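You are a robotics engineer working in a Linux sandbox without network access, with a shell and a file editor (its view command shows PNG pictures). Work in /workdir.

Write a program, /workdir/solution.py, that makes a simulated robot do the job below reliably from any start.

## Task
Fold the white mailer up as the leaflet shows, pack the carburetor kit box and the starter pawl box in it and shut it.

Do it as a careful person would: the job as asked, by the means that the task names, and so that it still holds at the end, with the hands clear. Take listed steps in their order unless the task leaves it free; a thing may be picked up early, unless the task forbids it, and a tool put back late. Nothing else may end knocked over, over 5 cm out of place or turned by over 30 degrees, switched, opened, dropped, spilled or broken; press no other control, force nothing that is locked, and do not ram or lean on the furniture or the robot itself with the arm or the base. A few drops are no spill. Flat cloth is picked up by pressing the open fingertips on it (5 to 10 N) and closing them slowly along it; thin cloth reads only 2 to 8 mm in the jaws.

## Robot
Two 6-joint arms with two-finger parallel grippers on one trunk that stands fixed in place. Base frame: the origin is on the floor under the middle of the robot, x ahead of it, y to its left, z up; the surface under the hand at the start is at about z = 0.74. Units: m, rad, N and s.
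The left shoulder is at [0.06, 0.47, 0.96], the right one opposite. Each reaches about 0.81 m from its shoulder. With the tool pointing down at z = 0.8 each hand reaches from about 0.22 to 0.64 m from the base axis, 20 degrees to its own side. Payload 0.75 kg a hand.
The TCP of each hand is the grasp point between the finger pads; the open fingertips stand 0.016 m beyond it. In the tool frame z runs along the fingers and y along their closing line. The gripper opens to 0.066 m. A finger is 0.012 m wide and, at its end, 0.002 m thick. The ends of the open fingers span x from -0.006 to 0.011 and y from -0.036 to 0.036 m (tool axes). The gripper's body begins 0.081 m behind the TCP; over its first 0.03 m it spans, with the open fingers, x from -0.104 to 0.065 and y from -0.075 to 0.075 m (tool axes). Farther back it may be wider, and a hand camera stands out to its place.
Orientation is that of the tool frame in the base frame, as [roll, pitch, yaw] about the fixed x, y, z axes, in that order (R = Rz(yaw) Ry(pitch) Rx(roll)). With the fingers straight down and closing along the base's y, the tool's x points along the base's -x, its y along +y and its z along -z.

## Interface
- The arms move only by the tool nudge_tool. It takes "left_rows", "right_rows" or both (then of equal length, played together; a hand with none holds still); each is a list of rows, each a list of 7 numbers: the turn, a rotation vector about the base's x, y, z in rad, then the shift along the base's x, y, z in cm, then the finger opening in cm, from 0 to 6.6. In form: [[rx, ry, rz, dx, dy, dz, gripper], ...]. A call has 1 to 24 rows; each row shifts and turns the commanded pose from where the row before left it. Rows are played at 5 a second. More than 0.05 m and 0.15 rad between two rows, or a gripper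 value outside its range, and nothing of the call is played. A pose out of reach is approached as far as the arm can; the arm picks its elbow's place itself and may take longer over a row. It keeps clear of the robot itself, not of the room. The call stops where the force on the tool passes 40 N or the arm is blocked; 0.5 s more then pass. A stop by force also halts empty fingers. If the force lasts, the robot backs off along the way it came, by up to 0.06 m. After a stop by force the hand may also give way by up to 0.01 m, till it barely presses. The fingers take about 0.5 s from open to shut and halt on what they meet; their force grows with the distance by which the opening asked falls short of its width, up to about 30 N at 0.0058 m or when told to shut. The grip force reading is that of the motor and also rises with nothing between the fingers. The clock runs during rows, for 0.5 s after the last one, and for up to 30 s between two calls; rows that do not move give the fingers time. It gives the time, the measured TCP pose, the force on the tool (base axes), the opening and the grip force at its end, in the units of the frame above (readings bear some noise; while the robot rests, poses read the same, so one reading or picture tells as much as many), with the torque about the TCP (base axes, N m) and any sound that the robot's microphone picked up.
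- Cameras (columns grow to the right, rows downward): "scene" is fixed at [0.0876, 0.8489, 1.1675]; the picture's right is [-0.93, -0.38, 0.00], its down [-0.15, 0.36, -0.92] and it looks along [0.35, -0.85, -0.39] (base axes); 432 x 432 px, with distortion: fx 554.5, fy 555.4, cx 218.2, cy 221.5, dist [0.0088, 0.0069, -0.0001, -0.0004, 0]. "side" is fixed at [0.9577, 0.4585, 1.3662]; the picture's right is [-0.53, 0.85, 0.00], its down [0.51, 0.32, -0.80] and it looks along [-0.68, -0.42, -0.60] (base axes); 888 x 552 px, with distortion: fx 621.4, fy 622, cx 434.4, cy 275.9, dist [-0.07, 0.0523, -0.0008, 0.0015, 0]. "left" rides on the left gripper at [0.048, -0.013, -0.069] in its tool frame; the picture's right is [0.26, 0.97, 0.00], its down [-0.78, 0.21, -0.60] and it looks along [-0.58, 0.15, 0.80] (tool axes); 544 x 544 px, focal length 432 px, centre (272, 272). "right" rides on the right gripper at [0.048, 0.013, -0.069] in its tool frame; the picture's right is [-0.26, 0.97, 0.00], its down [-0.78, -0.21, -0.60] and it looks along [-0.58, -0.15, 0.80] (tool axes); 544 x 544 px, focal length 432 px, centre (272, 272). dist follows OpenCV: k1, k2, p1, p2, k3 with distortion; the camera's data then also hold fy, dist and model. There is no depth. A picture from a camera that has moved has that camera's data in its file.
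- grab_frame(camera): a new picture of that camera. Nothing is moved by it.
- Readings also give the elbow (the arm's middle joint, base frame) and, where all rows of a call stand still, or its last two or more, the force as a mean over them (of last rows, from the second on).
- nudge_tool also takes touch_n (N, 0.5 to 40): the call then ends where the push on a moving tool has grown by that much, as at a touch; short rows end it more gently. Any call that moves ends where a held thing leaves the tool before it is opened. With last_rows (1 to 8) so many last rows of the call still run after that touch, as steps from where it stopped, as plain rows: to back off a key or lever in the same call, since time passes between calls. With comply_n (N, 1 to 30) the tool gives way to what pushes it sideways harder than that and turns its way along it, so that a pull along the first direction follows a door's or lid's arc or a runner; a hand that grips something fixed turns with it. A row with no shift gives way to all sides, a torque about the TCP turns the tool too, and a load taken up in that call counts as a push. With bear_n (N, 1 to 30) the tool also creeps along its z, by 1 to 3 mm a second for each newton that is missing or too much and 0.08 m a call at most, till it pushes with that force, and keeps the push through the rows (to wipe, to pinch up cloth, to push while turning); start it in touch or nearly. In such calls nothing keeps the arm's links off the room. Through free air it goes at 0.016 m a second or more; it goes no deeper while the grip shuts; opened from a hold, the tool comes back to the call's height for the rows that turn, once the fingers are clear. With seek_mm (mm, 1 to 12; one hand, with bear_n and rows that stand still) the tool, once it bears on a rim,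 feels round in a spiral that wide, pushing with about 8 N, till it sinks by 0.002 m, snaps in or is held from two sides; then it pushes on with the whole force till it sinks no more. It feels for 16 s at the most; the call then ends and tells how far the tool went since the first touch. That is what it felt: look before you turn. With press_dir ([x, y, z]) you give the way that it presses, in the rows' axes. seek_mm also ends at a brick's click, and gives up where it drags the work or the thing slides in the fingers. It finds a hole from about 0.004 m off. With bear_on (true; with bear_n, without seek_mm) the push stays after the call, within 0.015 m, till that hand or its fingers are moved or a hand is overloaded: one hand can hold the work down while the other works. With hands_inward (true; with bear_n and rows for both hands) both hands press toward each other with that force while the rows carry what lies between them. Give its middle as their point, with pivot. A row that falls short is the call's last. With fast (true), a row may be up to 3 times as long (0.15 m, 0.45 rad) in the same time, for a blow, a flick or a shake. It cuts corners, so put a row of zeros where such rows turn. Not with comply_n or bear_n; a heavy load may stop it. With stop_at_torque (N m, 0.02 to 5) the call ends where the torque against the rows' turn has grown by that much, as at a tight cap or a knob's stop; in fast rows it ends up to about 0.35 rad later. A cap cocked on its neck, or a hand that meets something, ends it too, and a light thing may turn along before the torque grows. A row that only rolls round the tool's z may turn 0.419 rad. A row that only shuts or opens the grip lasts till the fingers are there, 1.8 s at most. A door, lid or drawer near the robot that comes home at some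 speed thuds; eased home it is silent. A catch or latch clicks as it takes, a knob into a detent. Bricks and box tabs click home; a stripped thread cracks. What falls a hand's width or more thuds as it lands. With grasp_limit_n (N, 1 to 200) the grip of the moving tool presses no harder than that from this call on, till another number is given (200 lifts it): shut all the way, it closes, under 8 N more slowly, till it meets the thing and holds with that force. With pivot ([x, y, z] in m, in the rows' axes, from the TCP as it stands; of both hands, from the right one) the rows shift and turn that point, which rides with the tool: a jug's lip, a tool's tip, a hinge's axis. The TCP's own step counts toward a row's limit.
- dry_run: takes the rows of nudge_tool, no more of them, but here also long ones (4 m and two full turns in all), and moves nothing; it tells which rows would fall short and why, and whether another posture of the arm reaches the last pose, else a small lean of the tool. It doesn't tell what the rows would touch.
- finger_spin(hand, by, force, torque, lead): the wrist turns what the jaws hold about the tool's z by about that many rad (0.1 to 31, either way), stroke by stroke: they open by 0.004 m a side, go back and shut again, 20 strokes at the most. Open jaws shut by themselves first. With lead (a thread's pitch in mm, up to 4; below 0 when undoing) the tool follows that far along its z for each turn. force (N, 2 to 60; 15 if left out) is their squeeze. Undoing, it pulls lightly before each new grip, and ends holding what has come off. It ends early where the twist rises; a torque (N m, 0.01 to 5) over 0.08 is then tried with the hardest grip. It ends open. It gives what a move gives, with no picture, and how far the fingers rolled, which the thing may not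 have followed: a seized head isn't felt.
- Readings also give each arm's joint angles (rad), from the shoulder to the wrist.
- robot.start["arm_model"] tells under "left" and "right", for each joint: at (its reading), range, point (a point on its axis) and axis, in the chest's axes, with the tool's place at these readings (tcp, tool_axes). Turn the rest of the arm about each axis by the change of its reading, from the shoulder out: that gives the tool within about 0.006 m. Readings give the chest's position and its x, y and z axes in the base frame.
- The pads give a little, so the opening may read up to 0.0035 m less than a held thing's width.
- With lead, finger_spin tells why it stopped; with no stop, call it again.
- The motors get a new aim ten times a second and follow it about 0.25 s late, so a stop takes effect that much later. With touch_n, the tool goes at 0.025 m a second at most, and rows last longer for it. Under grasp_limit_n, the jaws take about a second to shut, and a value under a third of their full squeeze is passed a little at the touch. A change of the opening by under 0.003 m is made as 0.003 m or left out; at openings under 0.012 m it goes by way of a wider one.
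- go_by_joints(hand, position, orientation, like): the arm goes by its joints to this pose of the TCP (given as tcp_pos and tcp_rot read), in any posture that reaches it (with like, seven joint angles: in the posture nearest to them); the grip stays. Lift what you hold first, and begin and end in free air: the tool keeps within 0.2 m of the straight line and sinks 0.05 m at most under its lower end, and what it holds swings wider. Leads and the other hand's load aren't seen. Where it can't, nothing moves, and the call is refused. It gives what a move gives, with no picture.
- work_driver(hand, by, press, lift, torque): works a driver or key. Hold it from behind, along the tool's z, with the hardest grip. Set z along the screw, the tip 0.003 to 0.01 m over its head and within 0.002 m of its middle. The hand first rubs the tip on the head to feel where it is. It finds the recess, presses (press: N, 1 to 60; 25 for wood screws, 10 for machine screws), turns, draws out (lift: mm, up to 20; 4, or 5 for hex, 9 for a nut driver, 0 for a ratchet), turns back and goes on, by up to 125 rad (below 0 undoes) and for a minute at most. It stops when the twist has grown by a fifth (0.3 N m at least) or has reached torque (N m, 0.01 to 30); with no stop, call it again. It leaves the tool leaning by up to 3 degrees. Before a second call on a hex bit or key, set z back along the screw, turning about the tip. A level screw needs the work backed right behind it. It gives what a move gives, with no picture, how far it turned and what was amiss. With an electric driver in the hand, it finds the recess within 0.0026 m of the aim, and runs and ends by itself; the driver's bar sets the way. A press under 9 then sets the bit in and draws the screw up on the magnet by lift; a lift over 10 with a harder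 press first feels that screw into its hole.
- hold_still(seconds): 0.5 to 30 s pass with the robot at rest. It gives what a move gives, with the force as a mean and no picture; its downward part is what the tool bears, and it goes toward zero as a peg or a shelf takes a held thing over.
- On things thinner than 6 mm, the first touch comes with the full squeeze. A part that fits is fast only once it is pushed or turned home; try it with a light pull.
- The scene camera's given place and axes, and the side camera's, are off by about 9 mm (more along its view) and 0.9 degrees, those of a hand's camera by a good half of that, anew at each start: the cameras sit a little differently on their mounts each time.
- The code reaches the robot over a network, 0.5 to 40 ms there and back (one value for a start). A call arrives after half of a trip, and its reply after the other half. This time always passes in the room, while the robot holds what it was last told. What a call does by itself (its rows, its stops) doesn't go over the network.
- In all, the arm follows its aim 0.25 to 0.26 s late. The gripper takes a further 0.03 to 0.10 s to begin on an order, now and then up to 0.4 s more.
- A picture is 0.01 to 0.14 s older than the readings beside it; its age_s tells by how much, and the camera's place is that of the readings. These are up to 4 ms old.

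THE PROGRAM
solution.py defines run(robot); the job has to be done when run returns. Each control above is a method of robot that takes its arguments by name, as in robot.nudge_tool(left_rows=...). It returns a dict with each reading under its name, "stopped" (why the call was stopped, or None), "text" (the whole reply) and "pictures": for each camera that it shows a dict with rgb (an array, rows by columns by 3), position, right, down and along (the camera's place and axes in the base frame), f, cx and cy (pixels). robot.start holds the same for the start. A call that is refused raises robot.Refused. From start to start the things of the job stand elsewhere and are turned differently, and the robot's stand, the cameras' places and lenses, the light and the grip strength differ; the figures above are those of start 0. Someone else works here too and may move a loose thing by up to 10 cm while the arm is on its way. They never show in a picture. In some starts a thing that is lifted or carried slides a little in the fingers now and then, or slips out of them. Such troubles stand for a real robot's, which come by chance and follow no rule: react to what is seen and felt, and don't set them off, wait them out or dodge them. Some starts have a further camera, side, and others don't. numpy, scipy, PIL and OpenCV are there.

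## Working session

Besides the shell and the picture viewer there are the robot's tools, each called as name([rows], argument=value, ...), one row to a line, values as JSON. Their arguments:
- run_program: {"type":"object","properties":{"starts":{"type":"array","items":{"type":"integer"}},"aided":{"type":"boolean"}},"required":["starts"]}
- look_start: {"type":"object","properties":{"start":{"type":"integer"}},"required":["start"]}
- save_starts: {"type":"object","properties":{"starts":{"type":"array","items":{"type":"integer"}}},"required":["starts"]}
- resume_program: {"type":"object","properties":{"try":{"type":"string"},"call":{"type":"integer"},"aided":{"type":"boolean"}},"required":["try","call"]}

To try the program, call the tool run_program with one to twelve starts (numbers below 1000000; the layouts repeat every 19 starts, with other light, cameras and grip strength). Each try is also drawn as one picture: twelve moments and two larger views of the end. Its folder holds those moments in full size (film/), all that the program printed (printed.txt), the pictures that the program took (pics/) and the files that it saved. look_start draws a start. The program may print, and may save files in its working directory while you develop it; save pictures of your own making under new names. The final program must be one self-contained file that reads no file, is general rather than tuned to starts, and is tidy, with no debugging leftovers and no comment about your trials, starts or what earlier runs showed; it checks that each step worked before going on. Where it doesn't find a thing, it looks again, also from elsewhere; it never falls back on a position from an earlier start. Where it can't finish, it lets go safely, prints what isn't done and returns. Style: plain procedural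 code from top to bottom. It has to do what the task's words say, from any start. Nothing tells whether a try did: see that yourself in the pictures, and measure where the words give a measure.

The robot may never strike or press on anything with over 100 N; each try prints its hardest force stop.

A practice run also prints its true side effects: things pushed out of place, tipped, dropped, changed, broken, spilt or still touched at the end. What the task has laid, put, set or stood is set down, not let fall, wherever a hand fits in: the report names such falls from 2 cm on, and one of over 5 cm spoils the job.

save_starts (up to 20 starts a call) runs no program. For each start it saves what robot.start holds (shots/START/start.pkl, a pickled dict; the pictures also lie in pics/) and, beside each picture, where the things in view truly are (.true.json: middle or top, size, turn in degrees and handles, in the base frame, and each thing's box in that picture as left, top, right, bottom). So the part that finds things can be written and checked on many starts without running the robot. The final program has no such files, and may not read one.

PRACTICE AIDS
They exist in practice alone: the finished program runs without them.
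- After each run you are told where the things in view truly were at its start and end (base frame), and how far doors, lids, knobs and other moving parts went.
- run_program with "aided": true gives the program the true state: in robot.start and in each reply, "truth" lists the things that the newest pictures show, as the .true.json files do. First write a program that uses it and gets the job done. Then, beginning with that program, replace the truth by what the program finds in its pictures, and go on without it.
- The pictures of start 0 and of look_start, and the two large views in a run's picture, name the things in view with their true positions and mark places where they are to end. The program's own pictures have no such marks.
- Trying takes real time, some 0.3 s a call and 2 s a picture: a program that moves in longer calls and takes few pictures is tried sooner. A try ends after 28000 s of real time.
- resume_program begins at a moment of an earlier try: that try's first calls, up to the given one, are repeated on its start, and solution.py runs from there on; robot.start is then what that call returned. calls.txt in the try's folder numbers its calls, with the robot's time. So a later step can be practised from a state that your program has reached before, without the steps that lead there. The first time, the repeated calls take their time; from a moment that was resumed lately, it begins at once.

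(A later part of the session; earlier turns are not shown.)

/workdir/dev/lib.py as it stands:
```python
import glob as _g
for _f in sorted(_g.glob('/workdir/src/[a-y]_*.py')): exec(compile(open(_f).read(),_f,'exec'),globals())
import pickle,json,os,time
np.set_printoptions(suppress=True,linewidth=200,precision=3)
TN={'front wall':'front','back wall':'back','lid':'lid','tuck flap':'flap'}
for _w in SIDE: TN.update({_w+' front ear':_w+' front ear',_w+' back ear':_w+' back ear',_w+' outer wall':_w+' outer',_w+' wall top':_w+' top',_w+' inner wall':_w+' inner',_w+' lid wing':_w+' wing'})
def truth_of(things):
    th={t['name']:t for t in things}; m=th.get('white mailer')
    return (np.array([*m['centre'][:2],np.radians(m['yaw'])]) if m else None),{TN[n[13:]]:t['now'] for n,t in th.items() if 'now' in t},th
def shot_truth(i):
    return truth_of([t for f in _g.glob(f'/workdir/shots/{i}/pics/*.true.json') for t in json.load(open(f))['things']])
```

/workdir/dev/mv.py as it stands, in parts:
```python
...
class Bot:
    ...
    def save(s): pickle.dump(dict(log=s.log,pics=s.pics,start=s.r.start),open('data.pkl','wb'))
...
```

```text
truly, at the end (base frame, m): white mailer left wall top middle [0.347, 0.091, 0.811], turned to 85.7 degrees (shut 90.0, open 0.0); white mailer right wall top middle [0.356, -0.079, 0.811], turned to 87.7 degrees (shut 90.0, open 0.0); white mailer left outer wall middle [0.347, 0.095, 0.776], turned to 89.6 degrees (shut 90.0, open 0.0); white mailer left front ear middle [0.318, 0.09, 0.775], turned to 89.5 degrees (shut 90.0, open 0.0); white mailer right outer wall middle [0.357, -0.082, 0.776], turned to 89.6 degrees (shut 90.0, open 0.0); white mailer left inner wall middle [0.347, 0.087, 0.777], turned to 93.7 degrees (shut 90.0,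 open 0.0); white mailer left lid wing middle [0.35, 0.079, 0.783], turned to 98.9 degrees (shut 90.0, open 0.0); white mailer right inner wall middle [0.356, -0.075, 0.777], turned to 91.7 degrees (shut 90.0, open 0.0); yellow towel middle [0.474, -0.614, 0.763], its own corners [[0.461, -0.603, 0.743], [0.436, -0.716, 0.772], [0.401, -0.675, 0.756], [0.578, -0.562, 0.745]], 23% lying open; white mailer lid middle [0.352, 0.006, 0.808], turned to 91.3 degrees (shut 90.0, open 0.0); white mailer front wall middle [0.3, 0.003, 0.776], turned to 89.3 degrees (shut 90.0, open 0.0); white mailer tuck flap middle [0.303, 0.003, 0.775], turned to 88.3 degrees (shut 90.0, open 0.0); white mailer back wall middle [0.402, 0.009, 0.776], turned to 91.1 degrees (shut 90.0, open 0.0)
truly, parts that move: white mailer right front ear turns from 90 (shut) to 0 (open) degrees: -0 at the start, -31.3 to 172 on the way, 89.5 at the end; white mailer front wall turns from 90 (shut) to 0 (open) degrees: 0 at the start, 0 to 149.6 on the way, 89.3 at the end; white mailer left wall top turns from 90 (shut) to 0 (open) degrees: -0 at the start, -0 to 99.2 on the way, 85.7 at the end; white mailer left outer wall turns from 90 (shut) to 0 (open) degrees: -0 at the start, -9.4 to 90.6 on the way, 89.6 at the end; white mailer right outer wall turns from 90 (shut) to 0 (open) degrees: -0 at the start, -7 to 90.9 on the way, 89.6 at the end; white mailer left inner wall turns from 90 (shut) to 0 (open) degrees: -0 at the start, -0 to 111.1 on the way, 93.7 at the end; white mailer left back ear turns from 90 (shut) to 0 (open) degrees: 0 at the start, -59.1 to 172 on the way, 89.5 at the end; white mailer right wall top turns from 90 (shut) to 0 (open) degrees: -0 at the start, -0 to 96.4 on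 the way, 87.7 at the end
While trying to pack the starter pawl box: the starter pawl box is no longer where it was seen.
The mailer is folded, packed and shut.

start 106: the program ran to its end; ended at 1403 s after 799 calls; force stops 0; side effects: none; picture: runs/063_start106/film.png
truly, at the start (base frame, m): white mailer middle [0.328, -0.046, 0.741], turned -61.0 degrees; carburetor kit box middle [0.357, 0.253, 0.749], turned -94.0 degrees; white mailer inside top [0.332, -0.045, 0.743], turned -61.0 degrees; starter pawl box middle [0.298, -0.362, 0.75], turned -132.0 degrees; white mailer right inner wall middle [0.424, -0.219, 0.741], turned to -0.0 degrees (shut 90.0, open 0.0); white mailer left back ear middle [0.349, 0.089, 0.741], turned to 0.0 degrees (shut 90.0, open 0.0); white mailer right wall top middle [0.406, -0.187, 0.741], turned to -0.0 degrees (shut 90.0, open 0.0); white mailer left outer wall middle [0.268, 0.061, 0.741], turned to -0.0 degrees (shut 90.0, open 0.0); white mailer left wall top middle [0.25, 0.094, 0.741], turned to -0.0 degrees (shut 90.0, open 0.0); white mailer left lid wing middle [0.426, 0.126, 0.741], turned to 0.0 degrees (shut 90.0, open 0.0); white mailer left inner wall middle [0.232, 0.126, 0.741], turned to -0.0 degrees (shut 90.0, open 0.0); white mailer right outer wall middle [0.388, -0.154, 0.741], turned to -0.0 degrees (shut 90.0, open 0.0); white mailer right front ear middle [0.307, -0.182, 0.741], turned to -0.0 degrees (shut 90.0, open 0.0); white mailer back wall middle [0.403, -0.004, 0.741], turned to -0.0 degrees (shut 90.0, open 0.0); white mailer lid middle [0.477, 0.037, 0.741], turned to -0.0 degrees (shut 90.0, open 0.0); white mailer left front ear middle [0.202, 0.006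, 0.741], turned to -0.0 degrees (shut 90.0, open 0.0)
truly, at the end (base frame, m): white mailer left wall top middle [0.361, 0.085, 0.81], turned to 94.0 degrees (shut 90.0, open 0.0); white mailer right wall top middle [0.372, -0.085, 0.811], turned to 86.8 degrees (shut 90.0, open 0.0); white mailer left outer wall middle [0.361, 0.088, 0.776], turned to 89.6 degrees (shut 90.0, open 0.0); white mailer left front ear middle [0.332, 0.083, 0.775], turned to 90.0 degrees (shut 90.0, open 0.0); white mailer right outer wall middle [0.372, -0.088, 0.776], turned to 89.6 degrees (shut 90.0, open 0.0); white mailer left inner wall middle [0.361, 0.081, 0.776], turned to 85.4 degrees (shut 90.0, open 0.0); white mailer right inner wall middle [0.372, -0.081, 0.777], turned to 92.6 degrees (shut 90.0, open 0.0); white mailer left lid wing middle [0.364, 0.073, 0.784], turned to 98.7 degrees (shut 90.0, open 0.0); white mailer right lid wing middle [0.373, -0.073, 0.784], turned to 99.3 degrees (shut 90.0, open 0.0); white mailer lid middle [0.367, 0.0, 0.809], turned to 91.1 degrees (shut 90.0, open 0.0); white mailer front wall middle [0.315, -0.003, 0.776], turned to 89.3 degrees (shut 90.0, open 0.0); white mailer tuck flap middle [0.318, -0.003, 0.776], turned to 88.5 degrees (shut 90.0, open 0.0); white mailer back wall middle [0.417, 0.003, 0.776], turned to 91.1 degrees (shut 90.0, open 0.0); yellow towel middle [0.424, -0.715, 0.763], its own corners [[0.411, -0.703, 0.743], [0.386, -0.816, 0.772], [0.35, -0.776, 0.756], [0.528, -0.662, 0.745]], 23% lying open
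truly, parts that move: white mailer right inner wall turns from 90 (shut) to 0 (open) degrees: -0 at the start, -0 to 110.6 on the way, 92.6 at the end; white mailer left back ear turns from 90 (shut) to 0 (open) degrees: 0 at the start, -62.8 to 172 on the way, 89.5 at the end; white mailer right wall top turns from 90 (shut) to 0 (open) degrees: -0 at the start, -0 to 98.2 on the way, 86.8 at the end; white mailer left outer wall turns from 90 (shut) to 0 (open) degrees: -0 at the start, -2.2 to 90.6 on the way, 89.6 at the end; white mailer left wall top turns from 90 (shut) to 0 (open) degrees: -0 at the start, -0 to 99.2 on the way, 94 at the end; white mailer left lid wing turns from 90 (shut) to 0 (open) degrees: 0 at the start, 0 to 172 on the way, 98.7 at the end; white mailer left inner wall turns from 90 (shut) to 0 (open) degrees: -0 at the start, -0 to 110.1 on the way, 85.4 at the end; white mailer right outer wall turns from 90 (shut) to 0 (open) degrees: -0 at the start, -3.4 to 90.6 on the way, 89.6 at the end
The mailer is folded, packed and shut.

start 107: the program ran to its end; ended at 1463 s after 815 calls; force stops 0; side effects: none; picture: runs/063_start107/film.png
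truly, at the start (base frame, m): white mailer middle [0.237, -0.076, 0.741], turned -80.0 degrees; carburetor kit box middle [0.304, 0.222, 0.749], turned 136.0 degrees; white mailer inside top [0.241, -0.075, 0.743], turned -80.0 degrees; starter pawl box middle [0.353, -0.355, 0.75], turned 171.0 degrees; white mailer left lid wing middle [0.387, 0.053, 0.741], turned to 0.0 degrees (shut 90.0, open 0.0); white mailer left back ear middle [0.302, 0.044, 0.741], turned to 0.0 degrees (shut 90.0, open 0.0); white mailer lid middle [0.405, -0.047, 0.741], turned to -0.0 degrees (shut 90.0, open 0.0); white mailer back wall middle [0.322, -0.062, 0.741], turned to -0.0 degrees (shut 90.0, open 0.0); white mailer left outer wall middle [0.216, 0.045, 0.741], turned to -0.0 degrees (shut 90.0, open 0.0); white mailer left wall top middle [0.21, 0.082, 0.741], turned to -0.0 degrees (shut 90.0, open 0.0); white mailer tuck flap middle [0.485, -0.034, 0.741], turned to -0.0 degrees (shut 90.0, open 0.0); white mailer left inner wall middle [0.204, 0.119, 0.741], turned to -0.0 degrees (shut 90.0, open 0.0); white mailer right back ear middle [0.339, -0.168, 0.741], turned to 0.0 degrees (shut 90.0, open 0.0); white mailer right wall top middle [0.264, -0.235, 0.741], turned to -0.0 degrees (shut 90.0, open 0.0); white mailer right inner wall middle [0.27, -0.271, 0.741], turned to -0.0 degrees (shut 90.0, open 0.0); white mailer right outer wall middle [0.258, -0.197, 0.741], turned to -0.0 degrees (shut 90.0, open 0.0)
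truly, at the end (base frame, m): white mailer right wall top middle [0.36, -0.088, 0.811], turned to 90.1 degrees (shut 90.0, open 0.0); white mailer left wall top middle [0.353, 0.082, 0.81], turned to 92.0 degrees (shut 90.0, open 0.0); white mailer right outer wall middle [0.36, -0.091, 0.776], turned to 89.6 degrees (shut 90.0, open 0.0); white mailer left outer wall middle [0.353, 0.085, 0.776], turned to 89.6 degrees (shut 90.0, open 0.0); white mailer right inner wall middle [0.36, -0.084, 0.777], turned to 89.3 degrees (shut 90.0, open 0.0); white mailer left front ear middle [0.324, 0.081, 0.775], turned to 89.5 degrees (shut 90.0, open 0.0); white mailer left inner wall middle [0.353, 0.078, 0.777], turned to 87.4 degrees (shut 90.0, open 0.0); white mailer left lid wing middle [0.355, 0.07, 0.783], turned to 99.1 degrees (shut 90.0, open 0.0); white mailer lid middle [0.357, -0.003, 0.808], turned to 91.3 degrees (shut 90.0, open 0.0); white mailer front wall middle [0.305, -0.005, 0.776], turned to 89.3 degrees (shut 90.0, open 0.0); white mailer tuck flap middle [0.308, -0.005, 0.775], turned to 88.3 degrees (shut 90.0, open 0.0); yellow towel middle [0.374, -0.714, 0.763], its own corners [[0.361, -0.703, 0.743], [0.336, -0.816, 0.772], [0.301, -0.776, 0.756], [0.478, -0.662, 0.745]], 23% lying open; white mailer back wall middle [0.407, -0.001, 0.776], turned to 91.1 degrees (shut 90.0, open 0.0)
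truly, parts that move: white mailer left lid wing turns from 90 (shut) to 0 (open) degrees: 0 at the start, 0 to 172 on the way, 99.1 at the end; white mailer left back ear turns from 90 (shut) to 0 (open) degrees: 0 at the start, -67.9 to 172 on the way, 89.5 at the end; white mailer lid turns from 90 (shut) to 0 (open) degrees: -0 at the start, -1 to 91.5 on the way, 91.3 at the end; white mailer back wall turns from 90 (shut) to 0 (open) degrees: -0 at the start, -0 to 159.6 on the way, 91.1 at the end; white mailer left outer wall turns from 90 (shut) to 0 (open) degrees: -0 at the start, -10.5 to 90.6 on the way, 89.6 at the end; white mailer left wall top turns from 90 (shut) to 0 (open) degrees: -0 at the start, -0 to 99.2 on the way, 92 at the end; white mailer tuck flap turns from 90 (shut) to 0 (open) degrees: -0 at the start, -1.2 to 145.7 on the way, 88.3 at the end; white mailer left inner wall turns from 90 (shut) to 0 (open) degrees: -0 at the start, -0 to 111.7 on the way, 87.4 at the end
The mailer is folded, packed and shut.

start 108: the program ran to its end; ended at 1429 s after 793 calls; force stops 0; side effects: none; picture: runs/063_start108/film.png
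truly, at the start (base frame, m): white mailer middle [0.381, -0.11, 0.741], turned -115.0 degrees; carburetor kit box middle [0.361, 0.282, 0.749], turned -26.0 degrees; white mailer inside top [0.384, -0.112, 0.743], turned -115.0 degrees; starter pawl box middle [0.402, -0.329, 0.75], turned -90.0 degrees; white mailer left front ear middle [0.35, 0.023, 0.741], turned to -0.0 degrees (shut 90.0, open 0.0); white mailer left wall top middle [0.45, 0.035, 0.741], turned to -0.0 degrees (shut 90.0, open 0.0); white mailer left outer wall middle [0.433, 0.001, 0.741], turned to -0.0 degrees (shut 90.0, open 0.0); white mailer left inner wall middle [0.465, 0.068, 0.741], turned to -0.0 degrees (shut 90.0, open 0.0); white mailer right wall top middle [0.312, -0.256, 0.741], turned to -0.0 degrees (shut 90.0, open 0.0); white mailer right back ear middle [0.411, -0.244, 0.741], turned to 0.0 degrees (shut 90.0, open 0.0); white mailer right inner wall middle [0.296, -0.289, 0.741], turned to -0.0 degrees (shut 90.0, open 0.0); white mailer right outer wall middle [0.328, -0.221, 0.741], turned to -0.0 degrees (shut 90.0, open 0.0); white mailer front wall middle [0.303, -0.074, 0.741], turned to 0.0 degrees (shut 90.0, open 0.0); white mailer right lid wing middle [0.49, -0.275, 0.741], turned to 0.0 degrees (shut 90.0, open 0.0); white mailer left back ear middle [0.503, -0.049, 0.741], turned to 0.0 degrees (shut 90.0, open 0.0); white mailer right front ear middle [0.258, -0.171, 0.741], turned to -0.0 degrees (shut 90.0, open 0.0)
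truly, at the end (base frame, m): white mailer left wall top middle [0.363, 0.085, 0.81], turned to 91.7 degrees (shut 90.0, open 0.0); white mailer right wall top middle [0.364, -0.086, 0.811], turned to 80.7 degrees (shut 90.0, open 0.0); white mailer left outer wall middle [0.363, 0.088, 0.776], turned to 89.6 degrees (shut 90.0, open 0.0); white mailer left front ear middle [0.334, 0.084, 0.775], turned to 89.9 degrees (shut 90.0, open 0.0); white mailer left inner wall middle [0.363, 0.081, 0.777], turned to 87.7 degrees (shut 90.0, open 0.0); white mailer right outer wall middle [0.364, -0.089, 0.776], turned to 89.7 degrees (shut 90.0, open 0.0); white mailer left lid wing middle [0.365, 0.072, 0.783], turned to 99.2 degrees (shut 90.0, open 0.0); white mailer right inner wall middle [0.364, -0.082, 0.778], turned to 98.6 degrees (shut 90.0, open 0.0); white mailer lid middle [0.363, -0.001, 0.808], turned to 91.2 degrees (shut 90.0, open 0.0); white mailer tuck flap middle [0.314, -0.001, 0.775], turned to 88.4 degrees (shut 90.0, open 0.0); white mailer front wall middle [0.311, -0.001, 0.776], turned to 89.3 degrees (shut 90.0, open 0.0); white mailer back wall middle [0.414, 0.0, 0.776], turned to 91.1 degrees (shut 90.0, open 0.0); yellow towel middle [0.474, -0.715, 0.763], its own corners [[0.461, -0.703, 0.743], [0.436, -0.816, 0.772], [0.4, -0.776, 0.756], [0.578, -0.662, 0.745]], 23% lying open
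truly, parts that move: white mailer left front ear turns from 90 (shut) to 0 (open) degrees: -0 at the start, -61.1 to 172 on the way, 89.9 at the end; white mailer left wall top turns from 90 (shut) to 0 (open) degrees: -0 at the start, -0 to 98.9 on the way, 91.7 at the end; white mailer left outer wall turns from 90 (shut) to 0 (open) degrees: -0 at the start, -8.2 to 90.6 on the way, 89.6 at the end; white mailer left inner wall turns from 90 (shut) to 0 (open) degrees: -0 at the start, -0 to 110.1 on the way, 87.7 at the end; white mailer right wall top turns from 90 (shut) to 0 (open) degrees: -0 at the start, -0 to 98.6 on the way, 80.7 at the end; white mailer right back ear turns from 90 (shut) to 0 (open) degrees: 0 at the start, -65.6 to 172 on the way, 89.5 at the end; white mailer right inner wall turns from 90 (shut) to 0 (open) degrees: -0 at the start, -0 to 111.5 on the way, 98.6 at the end; white mailer right outer wall turns from 90 (shut) to 0 (open) degrees: -0 at the start, -6.3 to 90.7 on the way, 89.7 at the end
While trying to fold the back: the right hand was stopped on its way.
The mailer is folded, packed and shut.

start 109: the program ran to its end; ended at 1483 s after 815 calls; force stops 0; side effects: none; picture: runs/063_start109/film.png
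truly, at the start (base frame, m): white mailer middle [0.413, 0.094, 0.741], turned 152.0 degrees; carburetor kit box middle [0.347, 0.374, 0.749], turned -75.0 degrees; white mailer inside top [0.411, 0.09, 0.743], turned 152.0 degrees; starter pawl box middle [0.367, -0.269, 0.75], turned 48.0 degrees; white mailer lid middle [0.333, -0.057, 0.741], turned to -0.0 degrees (shut 90.0, open 0.0); white mailer back wall middle [0.373, 0.018, 0.741], turned to -0.0 degrees (shut 90.0, open 0.0); white mailer left lid wing middle [0.424, -0.104, 0.741], turned to 0.0 degrees (shut 90.0, open 0.0); white mailer right front ear middle [0.357, 0.219, 0.741], turned to -0.0 degrees (shut 90.0, open 0.0); white mailer tuck flap middle [0.296, -0.128, 0.741], turned to -0.0 degrees (shut 90.0, open 0.0); white mailer left back ear middle [0.469, -0.031, 0.741], turned to 0.0 degrees (shut 90.0, open 0.0); white mailer front wall middle [0.453, 0.17, 0.741], turned to 0.0 degrees (shut 90.0, open 0.0); white mailer right lid wing middle [0.243, -0.008, 0.741], turned to 0.0 degrees (shut 90.0, open 0.0); white mailer right back ear middle [0.278, 0.069, 0.741], turned to 0.0 degrees (shut 90.0, open 0.0); white mailer left outer wall middle [0.522, 0.037, 0.741], turned to -0.0 degrees (shut 90.0, open 0.0); white mailer right outer wall middle [0.304, 0.151, 0.741], turned to -0.0 degrees (shut 90.0, open 0.0); white mailer left front ear middle [0.548, 0.119, 0.741], turned to -0.0 degrees (shut 90.0, open 0.0)
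truly, at the end (base frame, m): white mailer middle [0.365, 0.005, 0.741], turned -88.0 degrees; white mailer inside top [0.369, 0.005, 0.743], turned -88.0 degrees; starter pawl box middle [0.37, -0.029, 0.753], turned -179.0 degrees; white mailer left wall top middle [0.362, 0.09, 0.81], turned to 93.6 degrees (shut 90.0, open 0.0); white mailer right wall top middle [0.368, -0.081, 0.81], turned to 94.0 degrees (shut 90.0, open 0.0); white mailer left outer wall middle [0.362, 0.093, 0.776], turned to 89.6 degrees (shut 90.0, open 0.0); white mailer left front ear middle [0.333, 0.089, 0.775], turned to 89.5 degrees (shut 90.0, open 0.0); white mailer right outer wall middle [0.368, -0.084, 0.776], turned to 89.6 degrees (shut 90.0, open 0.0); white mailer left inner wall middle [0.362, 0.086, 0.776], turned to 85.8 degrees (shut 90.0, open 0.0); white mailer right front ear middle [0.339, -0.081, 0.775], turned to 89.5 degrees (shut 90.0, open 0.0); white mailer left back ear middle [0.39, 0.091, 0.774], turned to 89.5 degrees (shut 90.0, open 0.0); white mailer left lid wing middle [0.364, 0.078, 0.783], turned to 98.9 degrees (shut 90.0, open 0.0); white mailer right inner wall middle [0.368, -0.077, 0.776], turned to 85.3 degrees (shut 90.0, open 0.0); yellow towel middle [0.424, -0.615, 0.763], its own corners [[0.411, -0.603, 0.743], [0.386, -0.716, 0.772], [0.35, -0.676, 0.756], [0.528, -0.562, 0.745]], 23% lying open; white mailer right lid wing middle [0.369, -0.068, 0.783], turned to 99.2 degrees (shut 90.0, open 0.0); white mailer right back ear middle [0.396, -0.079, 0.774], turned to 89.5 degrees (shut 90.0, open 0.0)
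truly, parts that move: white mailer lid turns from 90 (shut) to 0 (open) degrees: -0 at the start, -1.6 to 91.5 on the way, 91.3 at the end; white mailer back wall turns from 90 (shut) to 0 (open) degrees: -0 at the start, -0 to 160 on the way, 91.1 at the end; white mailer left lid wing turns from 90 (shut) to 0 (open) degrees: 0 at the start, 0 to 172 on the way, 98.9 at the end; white mailer right front ear turns from 90 (shut) to 0 (open) degrees: -0 at the start, -62.2 to 172 on the way, 89.5 at the end; white mailer tuck flap turns from 90 (shut) to 0 (open) degrees: -0 at the start, -0.9 to 146 on the way, 88.4 at the end; white mailer left back ear turns from 90 (shut) to 0 (open) degrees: 0 at the start, -69.3 to 172 on the way, 89.5 at the end; white mailer front wall turns from 90 (shut) to 0 (open) degrees: 0 at the start, 0 to 158 on the way, 89.3 at the end; white mailer right lid wing turns from 90 (shut) to 0 (open) degrees: 0 at the start, -17 to 172 on the way, 99.2 at the end
The mailer is folded, packed and shut.

start 110: the program ran to its end; ended at 1476 s after 853 calls; force stops 0; side effects: none; picture: runs/063_start110/film.png
truly, at the start (base frame, m): white mailer middle [0.347, -0.027, 0.741], turned -86.0 degrees; carburetor kit box middle [0.329, 0.338, 0.749], turned 42.0 degrees; white mailer inside top [0.351, -0.026, 0.743], turned -86.0 degrees; starter pawl box middle [0.292, -0.367, 0.75], turned -39.0 degrees; white mailer left back ear middle [0.424, 0.087, 0.741], turned to 0.0 degrees (shut 90.0, open 0.0); white mailer left outer wall middle [0.338, 0.096, 0.741], turned to -0.0 degrees (shut 90.0, open 0.0); white mailer left wall top middle [0.335, 0.134, 0.741], turned to -0.0 degrees (shut 90.0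, open 0.0); white mailer left inner wall middle [0.333, 0.171, 0.741], turned to -0.0 degrees (shut 90.0, open 0.0); white mailer left lid wing middle [0.509, 0.088, 0.741], turned to 0.0 degrees (shut 90.0, open 0.0); white mailer back wall middle [0.433, -0.02, 0.741], turned to -0.0 degrees (shut 90.0, open 0.0); white mailer left front ear middle [0.255, 0.075, 0.741], turned to -0.0 degrees (shut 90.0, open 0.0); white mailer lid middle [0.517, -0.014, 0.741], turned to -0.0 degrees (shut 90.0, open 0.0); white mailer right outer wall middle [0.356, -0.149, 0.741], turned to -0.0 degrees (shut 90.0, open 0.0); white mailer right wall top middle [0.358, -0.187, 0.741], turned to -0.0 degrees (shut 90.0, open 0.0); white mailer front wall middle [0.261, -0.033, 0.741], turned to 0.0 degrees (shut 90.0, open 0.0); white mailer right front ear middle [0.27, -0.14, 0.741], turned to -0.0 degrees (shut 90.0, open 0.0)
truly, at the end (base frame, m): white mailer middle [0.372, -0.002, 0.741], turned -89.0 degrees; carburetor kit box middle [0.274, 0.295, 0.749], turned 42.0 degrees; white mailer inside top [0.376, -0.002, 0.743], turned -89.0 degrees; starter pawl box middle [0.44, -0.368, 0.75], turned 90.0 degrees; white mailer right lid wing middle [0.425, -0.103, 0.86], turned to 1.2 degrees (shut 90.0, open 0.0); white mailer left lid wing middle [0.423, 0.101, 0.86], turned to 0.0 degrees (shut 90.0, open 0.0); white mailer right wall top middle [0.373, -0.087, 0.811], turned to 85.9 degrees (shut 90.0, open 0.0); white mailer left wall top middle [0.371, 0.083, 0.811], turned to 87.5 degrees (shut 90.0, open 0.0); white mailer right outer wall middle [0.373, -0.09, 0.776], turned to 89.6 degrees (shut 90.0, open 0.0); white mailer left outer wall middle [0.371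, 0.087, 0.776], turned to 89.6 degrees (shut 90.0, open 0.0); white mailer left front ear middle [0.341, 0.083, 0.775], turned to 89.4 degrees (shut 90.0, open 0.0); white mailer right inner wall middle [0.373, -0.083, 0.777], turned to 93.5 degrees (shut 90.0, open 0.0); white mailer left inner wall middle [0.371, 0.08, 0.777], turned to 91.9 degrees (shut 90.0, open 0.0); white mailer right back ear middle [0.402, -0.086, 0.775], turned to 89.5 degrees (shut 90.0, open 0.0); white mailer tuck flap middle [0.425, -0.001, 0.941], turned to 0.0 degrees (shut 90.0, open 0.0); white mailer lid middle [0.424, -0.001, 0.86], turned to 0.3 degrees (shut 90.0, open 0.0)
truly, parts that move: white mailer left back ear turns from 90 (shut) to 0 (open) degrees: 0 at the start, -59.8 to 172 on the way, 89.4 at the end; white mailer left outer wall turns from 90 (shut) to 0 (open) degrees: -0 at the start, -8.4 to 90.6 on the way, 89.6 at the end; white mailer left wall top turns from 90 (shut) to 0 (open) degrees: -0 at the start, -0 to 98.3 on the way, 87.5 at the end; white mailer left inner wall turns from 90 (shut) to 0 (open) degrees: -0 at the start, -0 to 110.1 on the way, 91.9 at the end; white mailer left lid wing turns from 90 (shut) to 0 (open) degrees: 0 at the start, 0 to 0 on the way, 0 at the end; white mailer back wall turns from 90 (shut) to 0 (open) degrees: -0 at the start, -0 to 157.2 on the way, 89.4 at the end; white mailer left front ear turns from 90 (shut) to 0 (open) degrees: -0 at the start, -36.1 to 172 on the way, 89.4 at the end; white mailer lid turns from 90 (shut) to 0 (open) degrees: -0 at the start, -0.4 to 3.6 on the way, 0.3 at the end
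While trying to set the carburetor kit box aside: the carburetor kit box is no longer where it was seen.
While trying to set the carburetor kit box aside: the fingers did not get down beside the carburetor kit box.
While trying to set the carburetor kit box aside: the fingers did not get down beside the carburetor kit box.
While trying to set the carburetor kit box aside: the fingers did not get down beside the carburetor kit box.
While trying to set the carburetor kit box aside: the fingers did not get down beside the carburetor kit box.
While trying to set the carburetor kit box aside: the fingers did not get down beside the carburetor kit box.
While trying to set the carburetor kit box aside: the fingers did not get down beside the carburetor kit box.
While trying to set the carburetor kit box aside: the fingers did not get down beside the carburetor kit box.
While trying to pack the carburetor kit box: the fingers did not get down beside the carburetor kit box.
While trying to pack the carburetor kit box: the fingers did not get down beside the carburetor kit box.
While trying to pack the carburetor kit box: the fingers did not get down beside the carburetor kit box.
While trying to pack the carburetor kit box: the fingers did not get down beside the carburetor kit box.
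While trying to pack the carburetor kit box: the fingers did not get down beside the carburetor kit box.
While trying to pack the carburetor kit box: the fingers did not get down beside the carburetor kit box.
Stopped: could not pack the carburetor kit box. Not done: packing the two boxes; shutting the lid.

start 111: the program ran to its end; ended at 1399 s after 794 calls; force stops 0; side effects: none; picture: runs/063_start111/film.png
truly, at the start (base frame, m): white mailer middle [0.307, 0.005, 0.741], turned -117.0 degrees; carburetor kit box middle [0.376, 0.293, 0.749], turned 94.0 degrees; white mailer inside top [0.31, 0.003, 0.743], turned -117.0 degrees; starter pawl box middle [0.339, -0.313, 0.75], turned 2.0 degrees; white mailer left front ear middle [0.281, 0.139, 0.741], turned to -0.0 degrees (shut 90.0, open 0.0); white mailer left outer wall middle [0.363, 0.114, 0.741], turned to -0.0 degrees (shut 90.0, open 0.0); white mailer left wall top middle [0.38, 0.148, 0.741], turned to -0.0 degrees (shut 90.0, open 0.0); white mailer left inner wall middle [0.397, 0.181, 0.741], turned to -0.0 degrees (shut 90.0, open 0.0); white mailer left back ear middle [0.431, 0.062, 0.741], turned to 0.0 degrees (shut 90.0, open 0.0); white mailer front wall middle [0.23, 0.044, 0.741], turned to 0.0 degrees (shut 90.0, open 0.0); white mailer right back ear middle [0.332, -0.13, 0.741], turned to 0.0 degrees (shut 90.0, open 0.0); white mailer right wall top middle [0.233, -0.138, 0.741], turned to -0.0 degrees (shut 90.0, open 0.0); white mailer right outer wall middle [0.25, -0.105, 0.741], turned to -0.0 degrees (shut 90.0, open 0.0); white mailer right inner wall middle [0.216, -0.171, 0.741], turned to -0.0 degrees (shut 90.0, open 0.0); white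 mailer back wall middle [0.383, -0.035, 0.741], turned to -0.0 degrees (shut 90.0, open 0.0); white mailer right lid wing middle [0.411, -0.164, 0.741], turned to 0.0 degrees (shut 90.0, open 0.0)
truly, at the end (base frame, m): white mailer right wall top middle [0.376, -0.092, 0.811], turned to 88.6 degrees (shut 90.0, open 0.0); white mailer left wall top middle [0.363, 0.078, 0.81], turned to 91.1 degrees (shut 90.0, open 0.0); white mailer right outer wall middle [0.377, -0.095, 0.776], turned to 89.6 degrees (shut 90.0, open 0.0); white mailer right inner wall middle [0.376, -0.088, 0.777], turned to 90.8 degrees (shut 90.0, open 0.0); white mailer left outer wall middle [0.363, 0.081, 0.776], turned to 89.6 degrees (shut 90.0, open 0.0); yellow towel middle [0.424, -0.614, 0.763], its own corners [[0.411, -0.603, 0.743], [0.386, -0.716, 0.772], [0.351, -0.676, 0.756], [0.528, -0.562, 0.745]], 23% lying open; white mailer left front ear middle [0.334, 0.075, 0.775], turned to 90.0 degrees (shut 90.0, open 0.0); white mailer left inner wall middle [0.364, 0.074, 0.777], turned to 88.3 degrees (shut 90.0, open 0.0); white mailer left lid wing middle [0.366, 0.066, 0.784], turned to 98.8 degrees (shut 90.0, open 0.0); white mailer lid middle [0.37, -0.007, 0.809], turned to 91.0 degrees (shut 90.0, open 0.0); white mailer front wall middle [0.318, -0.011, 0.776], turned to 89.2 degrees (shut 90.0, open 0.0); white mailer tuck flap middle [0.321, -0.011, 0.776], turned to 88.6 degrees (shut 90.0, open 0.0); white mailer back wall middle [0.421, -0.003, 0.776], turned to 91.1 degrees (shut 90.0, open 0.0)
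truly, parts that move: white mailer left front ear turns from 90 (shut) to 0 (open) degrees: -0 at the start, -49.7 to 172 on the way, 90 at the end; white mailer left outer wall turns from 90 (shut) to 0 (open) degrees: -0 at the start, -11.3 to 90.6 on the way, 89.6 at the end; white mailer left wall top turns from 90 (shut) to 0 (open) degrees: -0 at the start, -0 to 99 on the way, 91.1 at the end; white mailer left inner wall turns from 90 (shut) to 0 (open) degrees: -0 at the start, -0 to 110.2 on the way, 88.3 at the end; white mailer left back ear turns from 90 (shut) to 0 (open) degrees: 0 at the start, -66.1 to 172 on the way, 89.5 at the end; white mailer front wall turns from 90 (shut) to 0 (open) degrees: 0 at the start, 0 to 154.4 on the way, 89.2 at the end; white mailer right back ear turns from 90 (shut) to 0 (open) degrees: 0 at the start, -66.1 to 172 on the way, 89.5 at the end; white mailer right wall top turns from 90 (shut) to 0 (open) degrees: -0 at the start, -0 to 98.7 on the way, 88.6 at the end
The mailer is folded, packed and shut.
```

View /workdir/runs/063_start110/film.png

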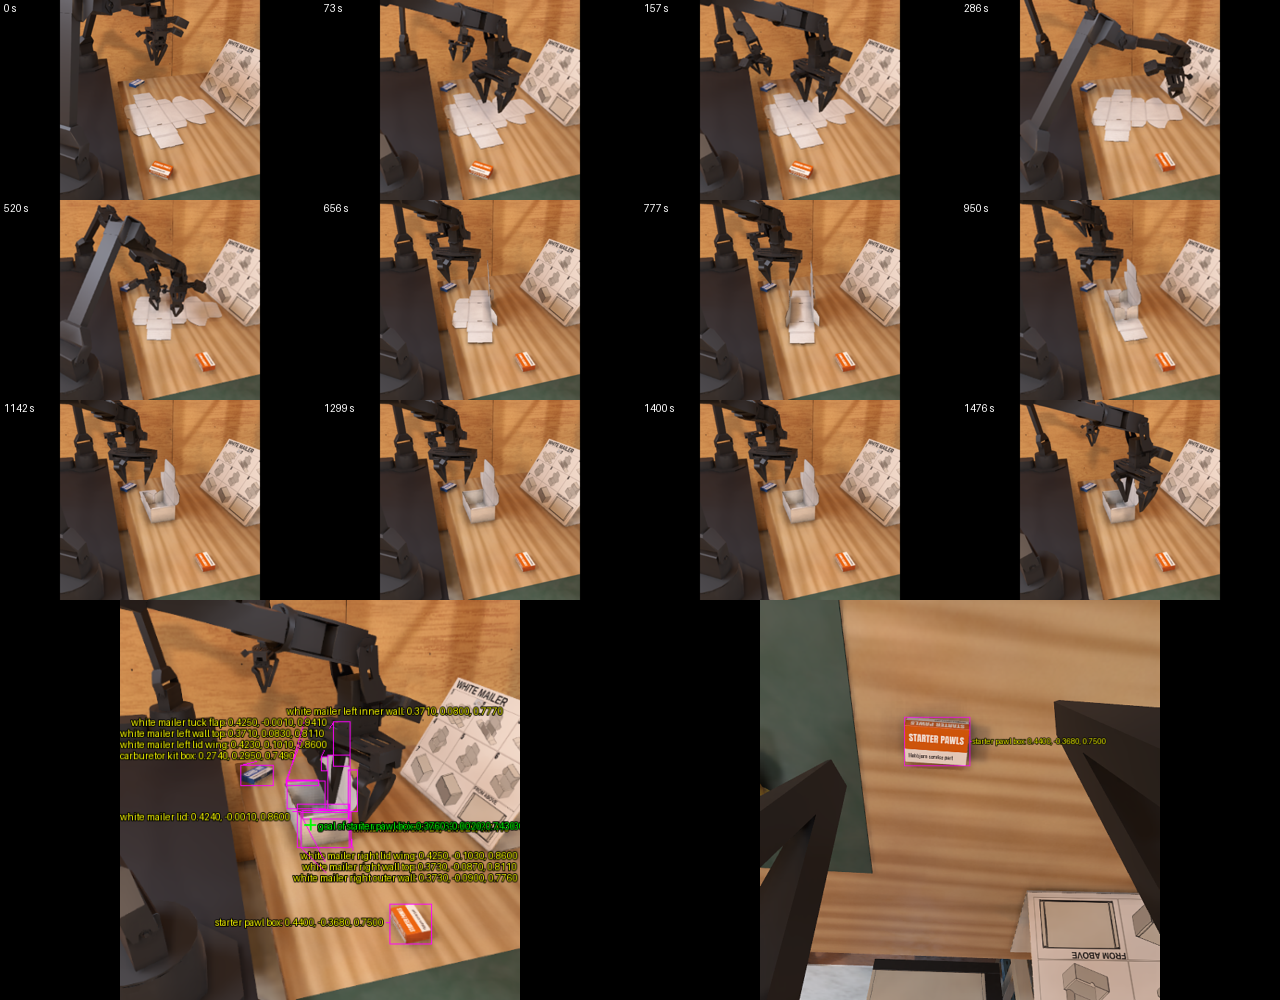

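```bash
cd /workdir; cp solution.py bak/solution_063.py; ls runs/063_start110 runs/063_start110/pics | head -60; sed -n 1,110p runs/063_start110/calls.txt | cut -c1-220
```

```text
runs/063_start110:
calls.txt
film
film.png
pics
printed.txt
solution.py

runs/063_start110/pics:
000_left.json
000_left.png
000_right.json
000_right.png
000_scene.json
000_scene.png
000_side.json
000_side.png
003_scene.json
003_scene.png
004_side.json
004_side.png
005_scene.json
005_scene.png
006_side.json
006_side.png
008_left.json
008_left.png
011_left.json
011_left.png
015_left.json
015_left.png
018_left.json
018_left.png
022_right.json
022_right.png
024_right.json
024_right.png
028_right.json
028_right.png
031_right.json
031_right.png
033_scene.json
033_scene.png
034_side.json
034_side.png
037_left.json
037_left.png
040_left.json
040_left.png
044_left.json
044_left.png
052_left.json
052_left.png
055_left.json
055_left.png
060_left.json
060_left.png
073_left.json
073_left.png
075_left.json
1 1.8 s go_by_joints
2 3.3 s go_by_joints
3 3.3 s grab_frame
4 3.3 s grab_frame
5 4.5 s grab_frame
6 4.5 s grab_frame
7 7.9 s nudge_tool
8 7.9 s grab_frame
9 12.6 s nudge_tool
10 12.6 s grab_frame
11 18.0 s nudge_tool
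12 21.5 s nudge_tool
13 21.5 s grab_frame
14 24.2 s nudge_tool
15 24.2 s grab_frame
16 28.0 s nudge_tool
17 31.0 s nudge_tool
18 31.0 s grab_frame
19 35.7 s nudge_tool
20 35.7 s grab_frame
21 41.1 s nudge_tool
22 44.6 s nudge_tool
23 44.6 s grab_frame
24 47.4 s nudge_tool
25 47.4 s grab_frame
26 51.3 s nudge_tool
27 51.4 s grab_frame
28 51.4 s grab_frame
29 54.2 s nudge_tool
30 55.7 s nudge_tool
31 55.7 s grab_frame
32 59.6 s nudge_tool
33 59.6 s grab_frame
34 63.2 s nudge_tool
35 66.3 s nudge_tool
36 66.3 s grab_frame
37 68.3 s go_by_joints
38 69.0 s go_by_joints
39 70.3 s nudge_tool
40 72.6 s nudge_tool
41 73.7 s nudge_tool
42 76.8 s nudge_tool
43 76.8 s grab_frame
44 80.6 s nudge_tool
45 80.6 s grab_frame
46 84.0 s nudge_tool
47 88.9 s nudge_tool
48 89.8 s nudge_tool
49 89.8 s grab_frame
50 92.2 s nudge_tool
51 93.1 s nudge_tool
52 94.0 s nudge_tool
53 94.7 s go_by_joints
54 95.4 s go_by_joints
55 96.7 s nudge_tool
56 99.0 s nudge_tool
57 100.1 s nudge_tool
58 104.5 s nudge_tool
59 104.5 s grab_frame
60 108.2 s nudge_tool
61 108.2 s grab_frame
62 111.6 s nudge_tool
63 116.6 s nudge_tool
64 117.5 s nudge_tool
65 118.4 s nudge_tool
66 118.4 s grab_frame
67 120.8 s nudge_tool
68 121.7 s nudge_tool
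69 122.6 s nudge_tool
70 123.3 s go_by_joints
71 124.0 s go_by_joints
72 125.3 s nudge_tool
73 127.6 s nudge_tool
74 128.7 s nudge_tool
75 133.0 s nudge_tool
76 133.0 s grab_frame
77 136.8 s nudge_tool
78 136.8 s grab_frame
79 140.3 s nudge_tool
80 145.2 s nudge_tool
81 146.1 s nudge_tool
82 147.0 s nudge_tool
83 147.9 s nudge_tool
84 147.9 s grab_frame
85 150.3 s nudge_tool
86 151.2 s nudge_tool
87 152.3 s nudge_tool
88 153.1 s go_by_joints
89 153.8 s go_by_joints
90 155.1 s nudge_tool
91 157.4 s nudge_tool
92 162.3 s nudge_tool
93 163.8 s nudge_tool
94 163.8 s grab_frame
95 167.3 s nudge_tool
96 167.3 s grab_frame
97 169.7 s nudge_tool
98 171.6 s nudge_tool
99 171.6 s grab_frame
100 173.8 s nudge_tool
101 174.9 s nudge_tool
102 177.6 s nudge_tool
103 178.9 s nudge_tool
104 184.0 s nudge_tool
105 186.1 s nudge_tool
106 187.6 s nudge_tool
107 189.1 s nudge_tool
108 190.2 s nudge_tool
109 193.8 s nudge_tool
110 193.8 s grab_frame
```

```bash
cd /workdir; cat dev/aided_stub.py; cat dev/exp.py | head -120; ls runs/063_start110/pics | sed -n 60,100p; cat runs/063_start110/pics/052_left.json; ls runs/063_start110/film
```

```text
import sys
sys.path.insert(0,'/workdir/dev')
from exp import *
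def run(robot):
    go(robot)
from lib import *
import lib
LOG=open('log.txt','w')
def pr(*a):
    print(*[np.round(x,1).tolist() if isinstance(x,np.ndarray) else (round(float(x),3) if isinstance(x,(float,np.floating)) else x) for x in a],file=LOG,flush=True)
def short(n): return ''.join(w[0] for w in n.split()).upper() if ' ' in n else n
def T(*names):
    pl,f,th=truth_of(NOW.get('truth',[]))
    s=' '.join(f'{short(n)}={v:.{int(abs(v)<6)}f}' for n,v in f.items() if (not names and abs(v)>3.5) or any(k in n for k in names))
    if pl is not None and 'tref' in NOW:
        pl=to_cal(pl); d=in_mailer(np.r_[pl[:2],th['white mailer']['centre'][2]]); s+=f" |d {d[0]:.0f} {d[1]:.0f} {d[2]:.0f} {(np.degrees(pl[2]-NOW['place'][2])+180)%360-180:.0f} t{th['white mailer']['tilt']}"
    return s
def H(h): 
    r=NOW['reply']; p=in_mailer(tip(h)[0]); g=in_mailer(ARM[h]['goal'][0])
    return f"{h[0]}:({p[0]:.0f},{p[1]:.0f},{p[2]:.1f}) e({p[0]-g[0]:.0f},{p[1]-g[1]:.0f},{p[2]-g[2]:.0f}) F{np.round(np.array(r[h+'_wrist_force'])@rot(EZ*NOW['place'][2])).astype(int).tolist()}".replace(', ',',')+(' STOP '+r['stopped'][:60] if r['stopped'] else '')
def setup(robot,tag):
    begin(Proxy(robot)); fn=f'/workdir/dev/cal_{tag}.pkl'
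    if os.path.exists(fn):
        c=pickle.load(open(fn,'rb'))
        for h in SIDE: ARM[h].update(cal=c[h][0],mount=c[h][1]); ARM[h]['goal']=tip(h)
        NOW['place']=c['place']
        away()
    else:
        e=calibrate(); pr('cal',e,NOW['place'].tolist()); 
        for h in SIDE: pr(h,ARM[h]['cal']*1000)
        pickle.dump(dict(place=NOW['place'],**{h:(ARM[h]['cal'],ARM[h]['mount']) for h in SIDE}),open(fn,'wb'))
    t=truth_of(robot.start['truth'])[0]; NOW['toff']=NOW['place']-t
def true_place():
    pl=truth_of(NOW['truth'])[0]; return pl+NOW['toff']

def finger(x,y,z,R,opening=66.0):
    """pose that puts the lower finger's end at x,y,z"""
    p,A=pose_at((x,y,z),R); return p+A[:,1]*opening/2000*np.sign(A[2,1]),A
def FH(h,opening=66.0):
    p,A=tip(h); g,B=ARM[h]['goal']; s=np.sign(B[2,1]); p=in_mailer(p-A[:,1]*opening/2000*s); g=in_mailer(g-B[:,1]*opening/2000*s)
    return f"{h[0]}f:({p[0]:.0f},{p[1]:.0f},{p[2]:.1f}) e({p[0]-g[0]:.0f},{p[1]-g[1]:.0f},{p[2]-g[2]:.1f}) F{np.round(np.array(NOW['reply'][h+'_wrist_force'])@rot(EZ*NOW['place'][2])).astype(int).tolist()}".replace(', ',',')

import copy
class Proxy:
    def __init__(s,robot,n=0): s.r=robot; s.start=robot.start; s.Refused=robot.Refused; s.n=n; s.log=[]
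    def __getattr__(s,name):
        f=getattr(s.r,name)
        def g(**k):
            s.n+=1; r=f(**k)
            if name=='go_by_joints' and s.n>3: pr('GBJ',k['hand'],r['stopped'])
            if name=='nudge_tool':
                s.log.append(({h:ARM[h]['command'] for h in SIDE},{a:b for a,b in r.items() if a not in('pictures','truth')}))
                snd=[l for l in r['text'].split('\n') if 'sound' in l.lower() or 'click' in l.lower()]
                if snd: pr('SOUND',snd)
                if any('out of reach' in k for k in r): pr('REACH',[k for k in r if 'out of reach' in k][0][:40])
                if r['stopped']: pr('STOPPED',r['stopped'][:NOW.get('stoplen',100)])
            if 'truth' in r: NOW['truth']=r['truth']
            return r
        return g
def ck(name,say=True):
    n=NOW['robot'].n
    if say: pr('CK',name,n,'t',NOW['reply']['t'])
    now={k:v for k,v in NOW.items() if k not in('robot','views')}; now['reply']={k:v for k,v in now['reply'].items() if k!='pictures'}
    pickle.dump((n,now,{h:dict(a,pictures=[]) for h,a in ARM.items()}),open(f'ck_{n}.pkl','wb'))
def resume(robot,run,n):
    n,now,arm=pickle.load(open(_g.glob(f'/workdir/runs/{run}*/ck_{n}.pkl')[0],'rb'))
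    NOW.update(now); ARM.update(arm); NOW['robot']=Proxy(robot,n)
def dump(): pickle.dump((NOW['robot'].log,ARM),open('calls.pkl','wb'))
def FM(f): return rot(EZ*NOW['place'][2])@np.array(f,float)
def hold(s): NOW['reply']=NOW['robot'].hold_still(seconds=s)
def EH(side='right'):
    f=truth_of(NOW['truth'])[1]; a=np.radians(np.cumsum([f.get(side+' '+n,np.nan) for n in('outer','top','inner')]))
    return f"edge {88.2+np.cos(a)@[69.1,6.8,67.4]:.1f},{np.sin(a)@[69.1,6.8,67.4]:.1f}"
def trace(tag,*hands):
    pr(' ',tag,*[H(h) for h in hands],T())
lib.trace=trace
def to_cal(p):
    t,c=NOW['tref']; d=c[2]-t[2]; return np.r_[c[:2]+rot(EZ*d)[:2,:2]@(np.array(p[:2])-t[:2]),p[2]+d]
def true_look(*doubt):
    if 'tref' not in NOW: return
    tr=[]; NOW['tag']=('look',NOW['robot'].n,doubt,NOW['place'].copy(),dict(NOW['folds']),list(NOW['packed']),NOW['tref'])
    for h in outward(SIDE): fly(h,look_pose(h),OPEN)
    for n in ('left','right')+tuple(n for n in FIXED if n in NOW['robot'].start['pictures']): snap(n); tr+=NOW['truth']
    NOW['unseen']=[d for d in doubt if d not in truth_of(tr)[1]]
    if NOW['unseen']: pr('UNSEEN',NOW['unseen'])
    NOW['tag']=None; NOW['truth']=tr; pl,f,th=truth_of(tr); old=NOW['place']
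    if pl is not None: NOW['place']=to_cal(pl); NOW['place'][2]=old[2]+(NOW['place'][2]-old[2]+np.pi)%(2*np.pi)-np.pi
    NOW['folds'].update(f); pr('LOOK',NOW['robot'].n,NOW['place']*[1000,1000,57.3],'moved',(NOW['place']-old)*[1000,1000,57.3],T().split('|')[0])
    ck('auto',False)
def true_box(name):
    h='left' if 'carb' in name else 'right'; th=truth_of(NOW['robot'].start['truth'])[2]
    guess=NOW['boxes'][name]['middle'] if name in NOW['boxes'] else np.array(th[name]['centre'])
    NOW['tag']=('box',name,NOW['place'].copy(),dict(NOW['folds']),NOW['tref']); park(OTHER[h])
    for v in (-45,45):
        pose=view_pose(h,guess,tilted(heading(h,guess)+v,0),0.27)
        if roomy(h,pose): fly(h,pose,OPEN); snap(h)
    NOW['tag']=None; t=truth_of(NOW['truth'])[2][name]; p=to_cal([*t['centre'][:2],np.radians(t['yaw'])])
    NOW['boxes'][name]=dict(middle=np.r_[p[:2],t['centre'][2]],yaw=p[2],size=np.array(t['size'])); pr('BOX',name[:4],p*[1000,1000,57.3],t['tilt'])
_cal=lib.calibrate
def aided_cal(a):
    NOW['tag']=('cal',len(a)); r=_cal(a); NOW['tag']=None
    if NOW.get('truth'):
        t=truth_of([x for p in REC[-6:] for x in p['truth']])[0]; c=NOW['place'].copy(); t[2]=c[2]+(t[2]-c[2]+np.pi)%(2*np.pi)-np.pi
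        NOW['tref']=(t,c); pr('toff',(c-t)*[1000,1000,57.3])
    return r
lib.calibrate=aided_cal
def use_truth(): lib.look=true_look; lib.look_for_box=true_box
def F(n): return truth_of(NOW['truth'])[1].get(n,np.nan)
def away():
    for h in SIDE: fly(h,park_pose(h))

_play=lib.play
def dev_play(paths,grips=None,free=False,**o):
    import inspect
    where=[f'{f.function}:{f.lineno}' for f in inspect.stack()[1:5] if f.function not in('move','fly','<module>')][:1]
    for h,path in paths.items():
        if OTHER[h] in paths: continue
        pl,bx,lf=NOW['place'],NOW['boxes'],NOW['leaflet']; NOW.update(place=None,boxes={},leaflet=9)
        pts,rad=obstacles(h); lib.TABLE=0
        g=ARM[h]['grip'] if not grips or h not in grips else float(np.broadcast_to(grips[h],len(path))[-1])
        qs=np.array([joints_for_tip(h,p) for p in path])
        c=min(room(h,q,hand_blocks(h,g),pts,rad) for q in qs[::-2])
        lib.TABLE=0.74; NOW.update(place=pl,boxes=bx,leaflet=lf)
        if c<0.008: pr('   TIGHT',h,where,round(c*1000))
        if qs[:,2].min()<0.5 or abs(qs[:,3]).max()>2.75 or qs[:,4].min()<0.22 or qs[:,4].max()>2.05 or abs(qs[:,5]).max()>2.97: pr('   JOINTS',h,where,qs[:,2:].min(0),qs[:,2:].max(0))
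104_left.png
115_right.json
115_right.png
118_right.json
118_right.png
121_right.json
121_right.png
134_right.json
134_right.png
136_right.json
136_right.png
164_left.json
164_left.png
165_right.json
165_right.png
166_scene.json
166_scene.png
167_side.json
167_side.png
170_scene.json
170_scene.png
171_side.json
171_side.png
173_left.json
173_left.png
175_left.json
175_left.png
177_left.json
177_left.png
180_left.json
180_left.png
183_left.json
183_left.png
185_left.json
185_left.png
188_left.json
188_left.png
190_left.json
190_left.png
193_right.json
193_right.png
{"position": [0.1751, 0.3401, 1.0413], "right": [0.0888, 0.996, 0.0078], "down": [0.8964, -0.0833, 0.4353], "along": [0.4342, -0.0317, -0.9003], "f": 431.6, "cx": 272.0, "cy": 272.0, "age_s": 0.047}00_0s.png
01_73s.png
02_157s.png
03_286s.png
04_520s.png
05_656s.png
06_777s.png
07_950s.png
08_1142s.png
09_1299s.png
10_1400s.png
11_1476s.png
```

```bash
cd /workdir; python -c "
from PIL import Image
fs=['037_left','040_left','044_left','052_left','055_left','060_left']
im=Image.new('RGB',(544*3,544*2))
for i,f in enumerate(fs): im.paste(Image.open('runs/063_start110/pics/%s.png'%f),(i%3*544,i//3*544))
im.save('/tmp/m.png')"
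```

```text
(no output)
```

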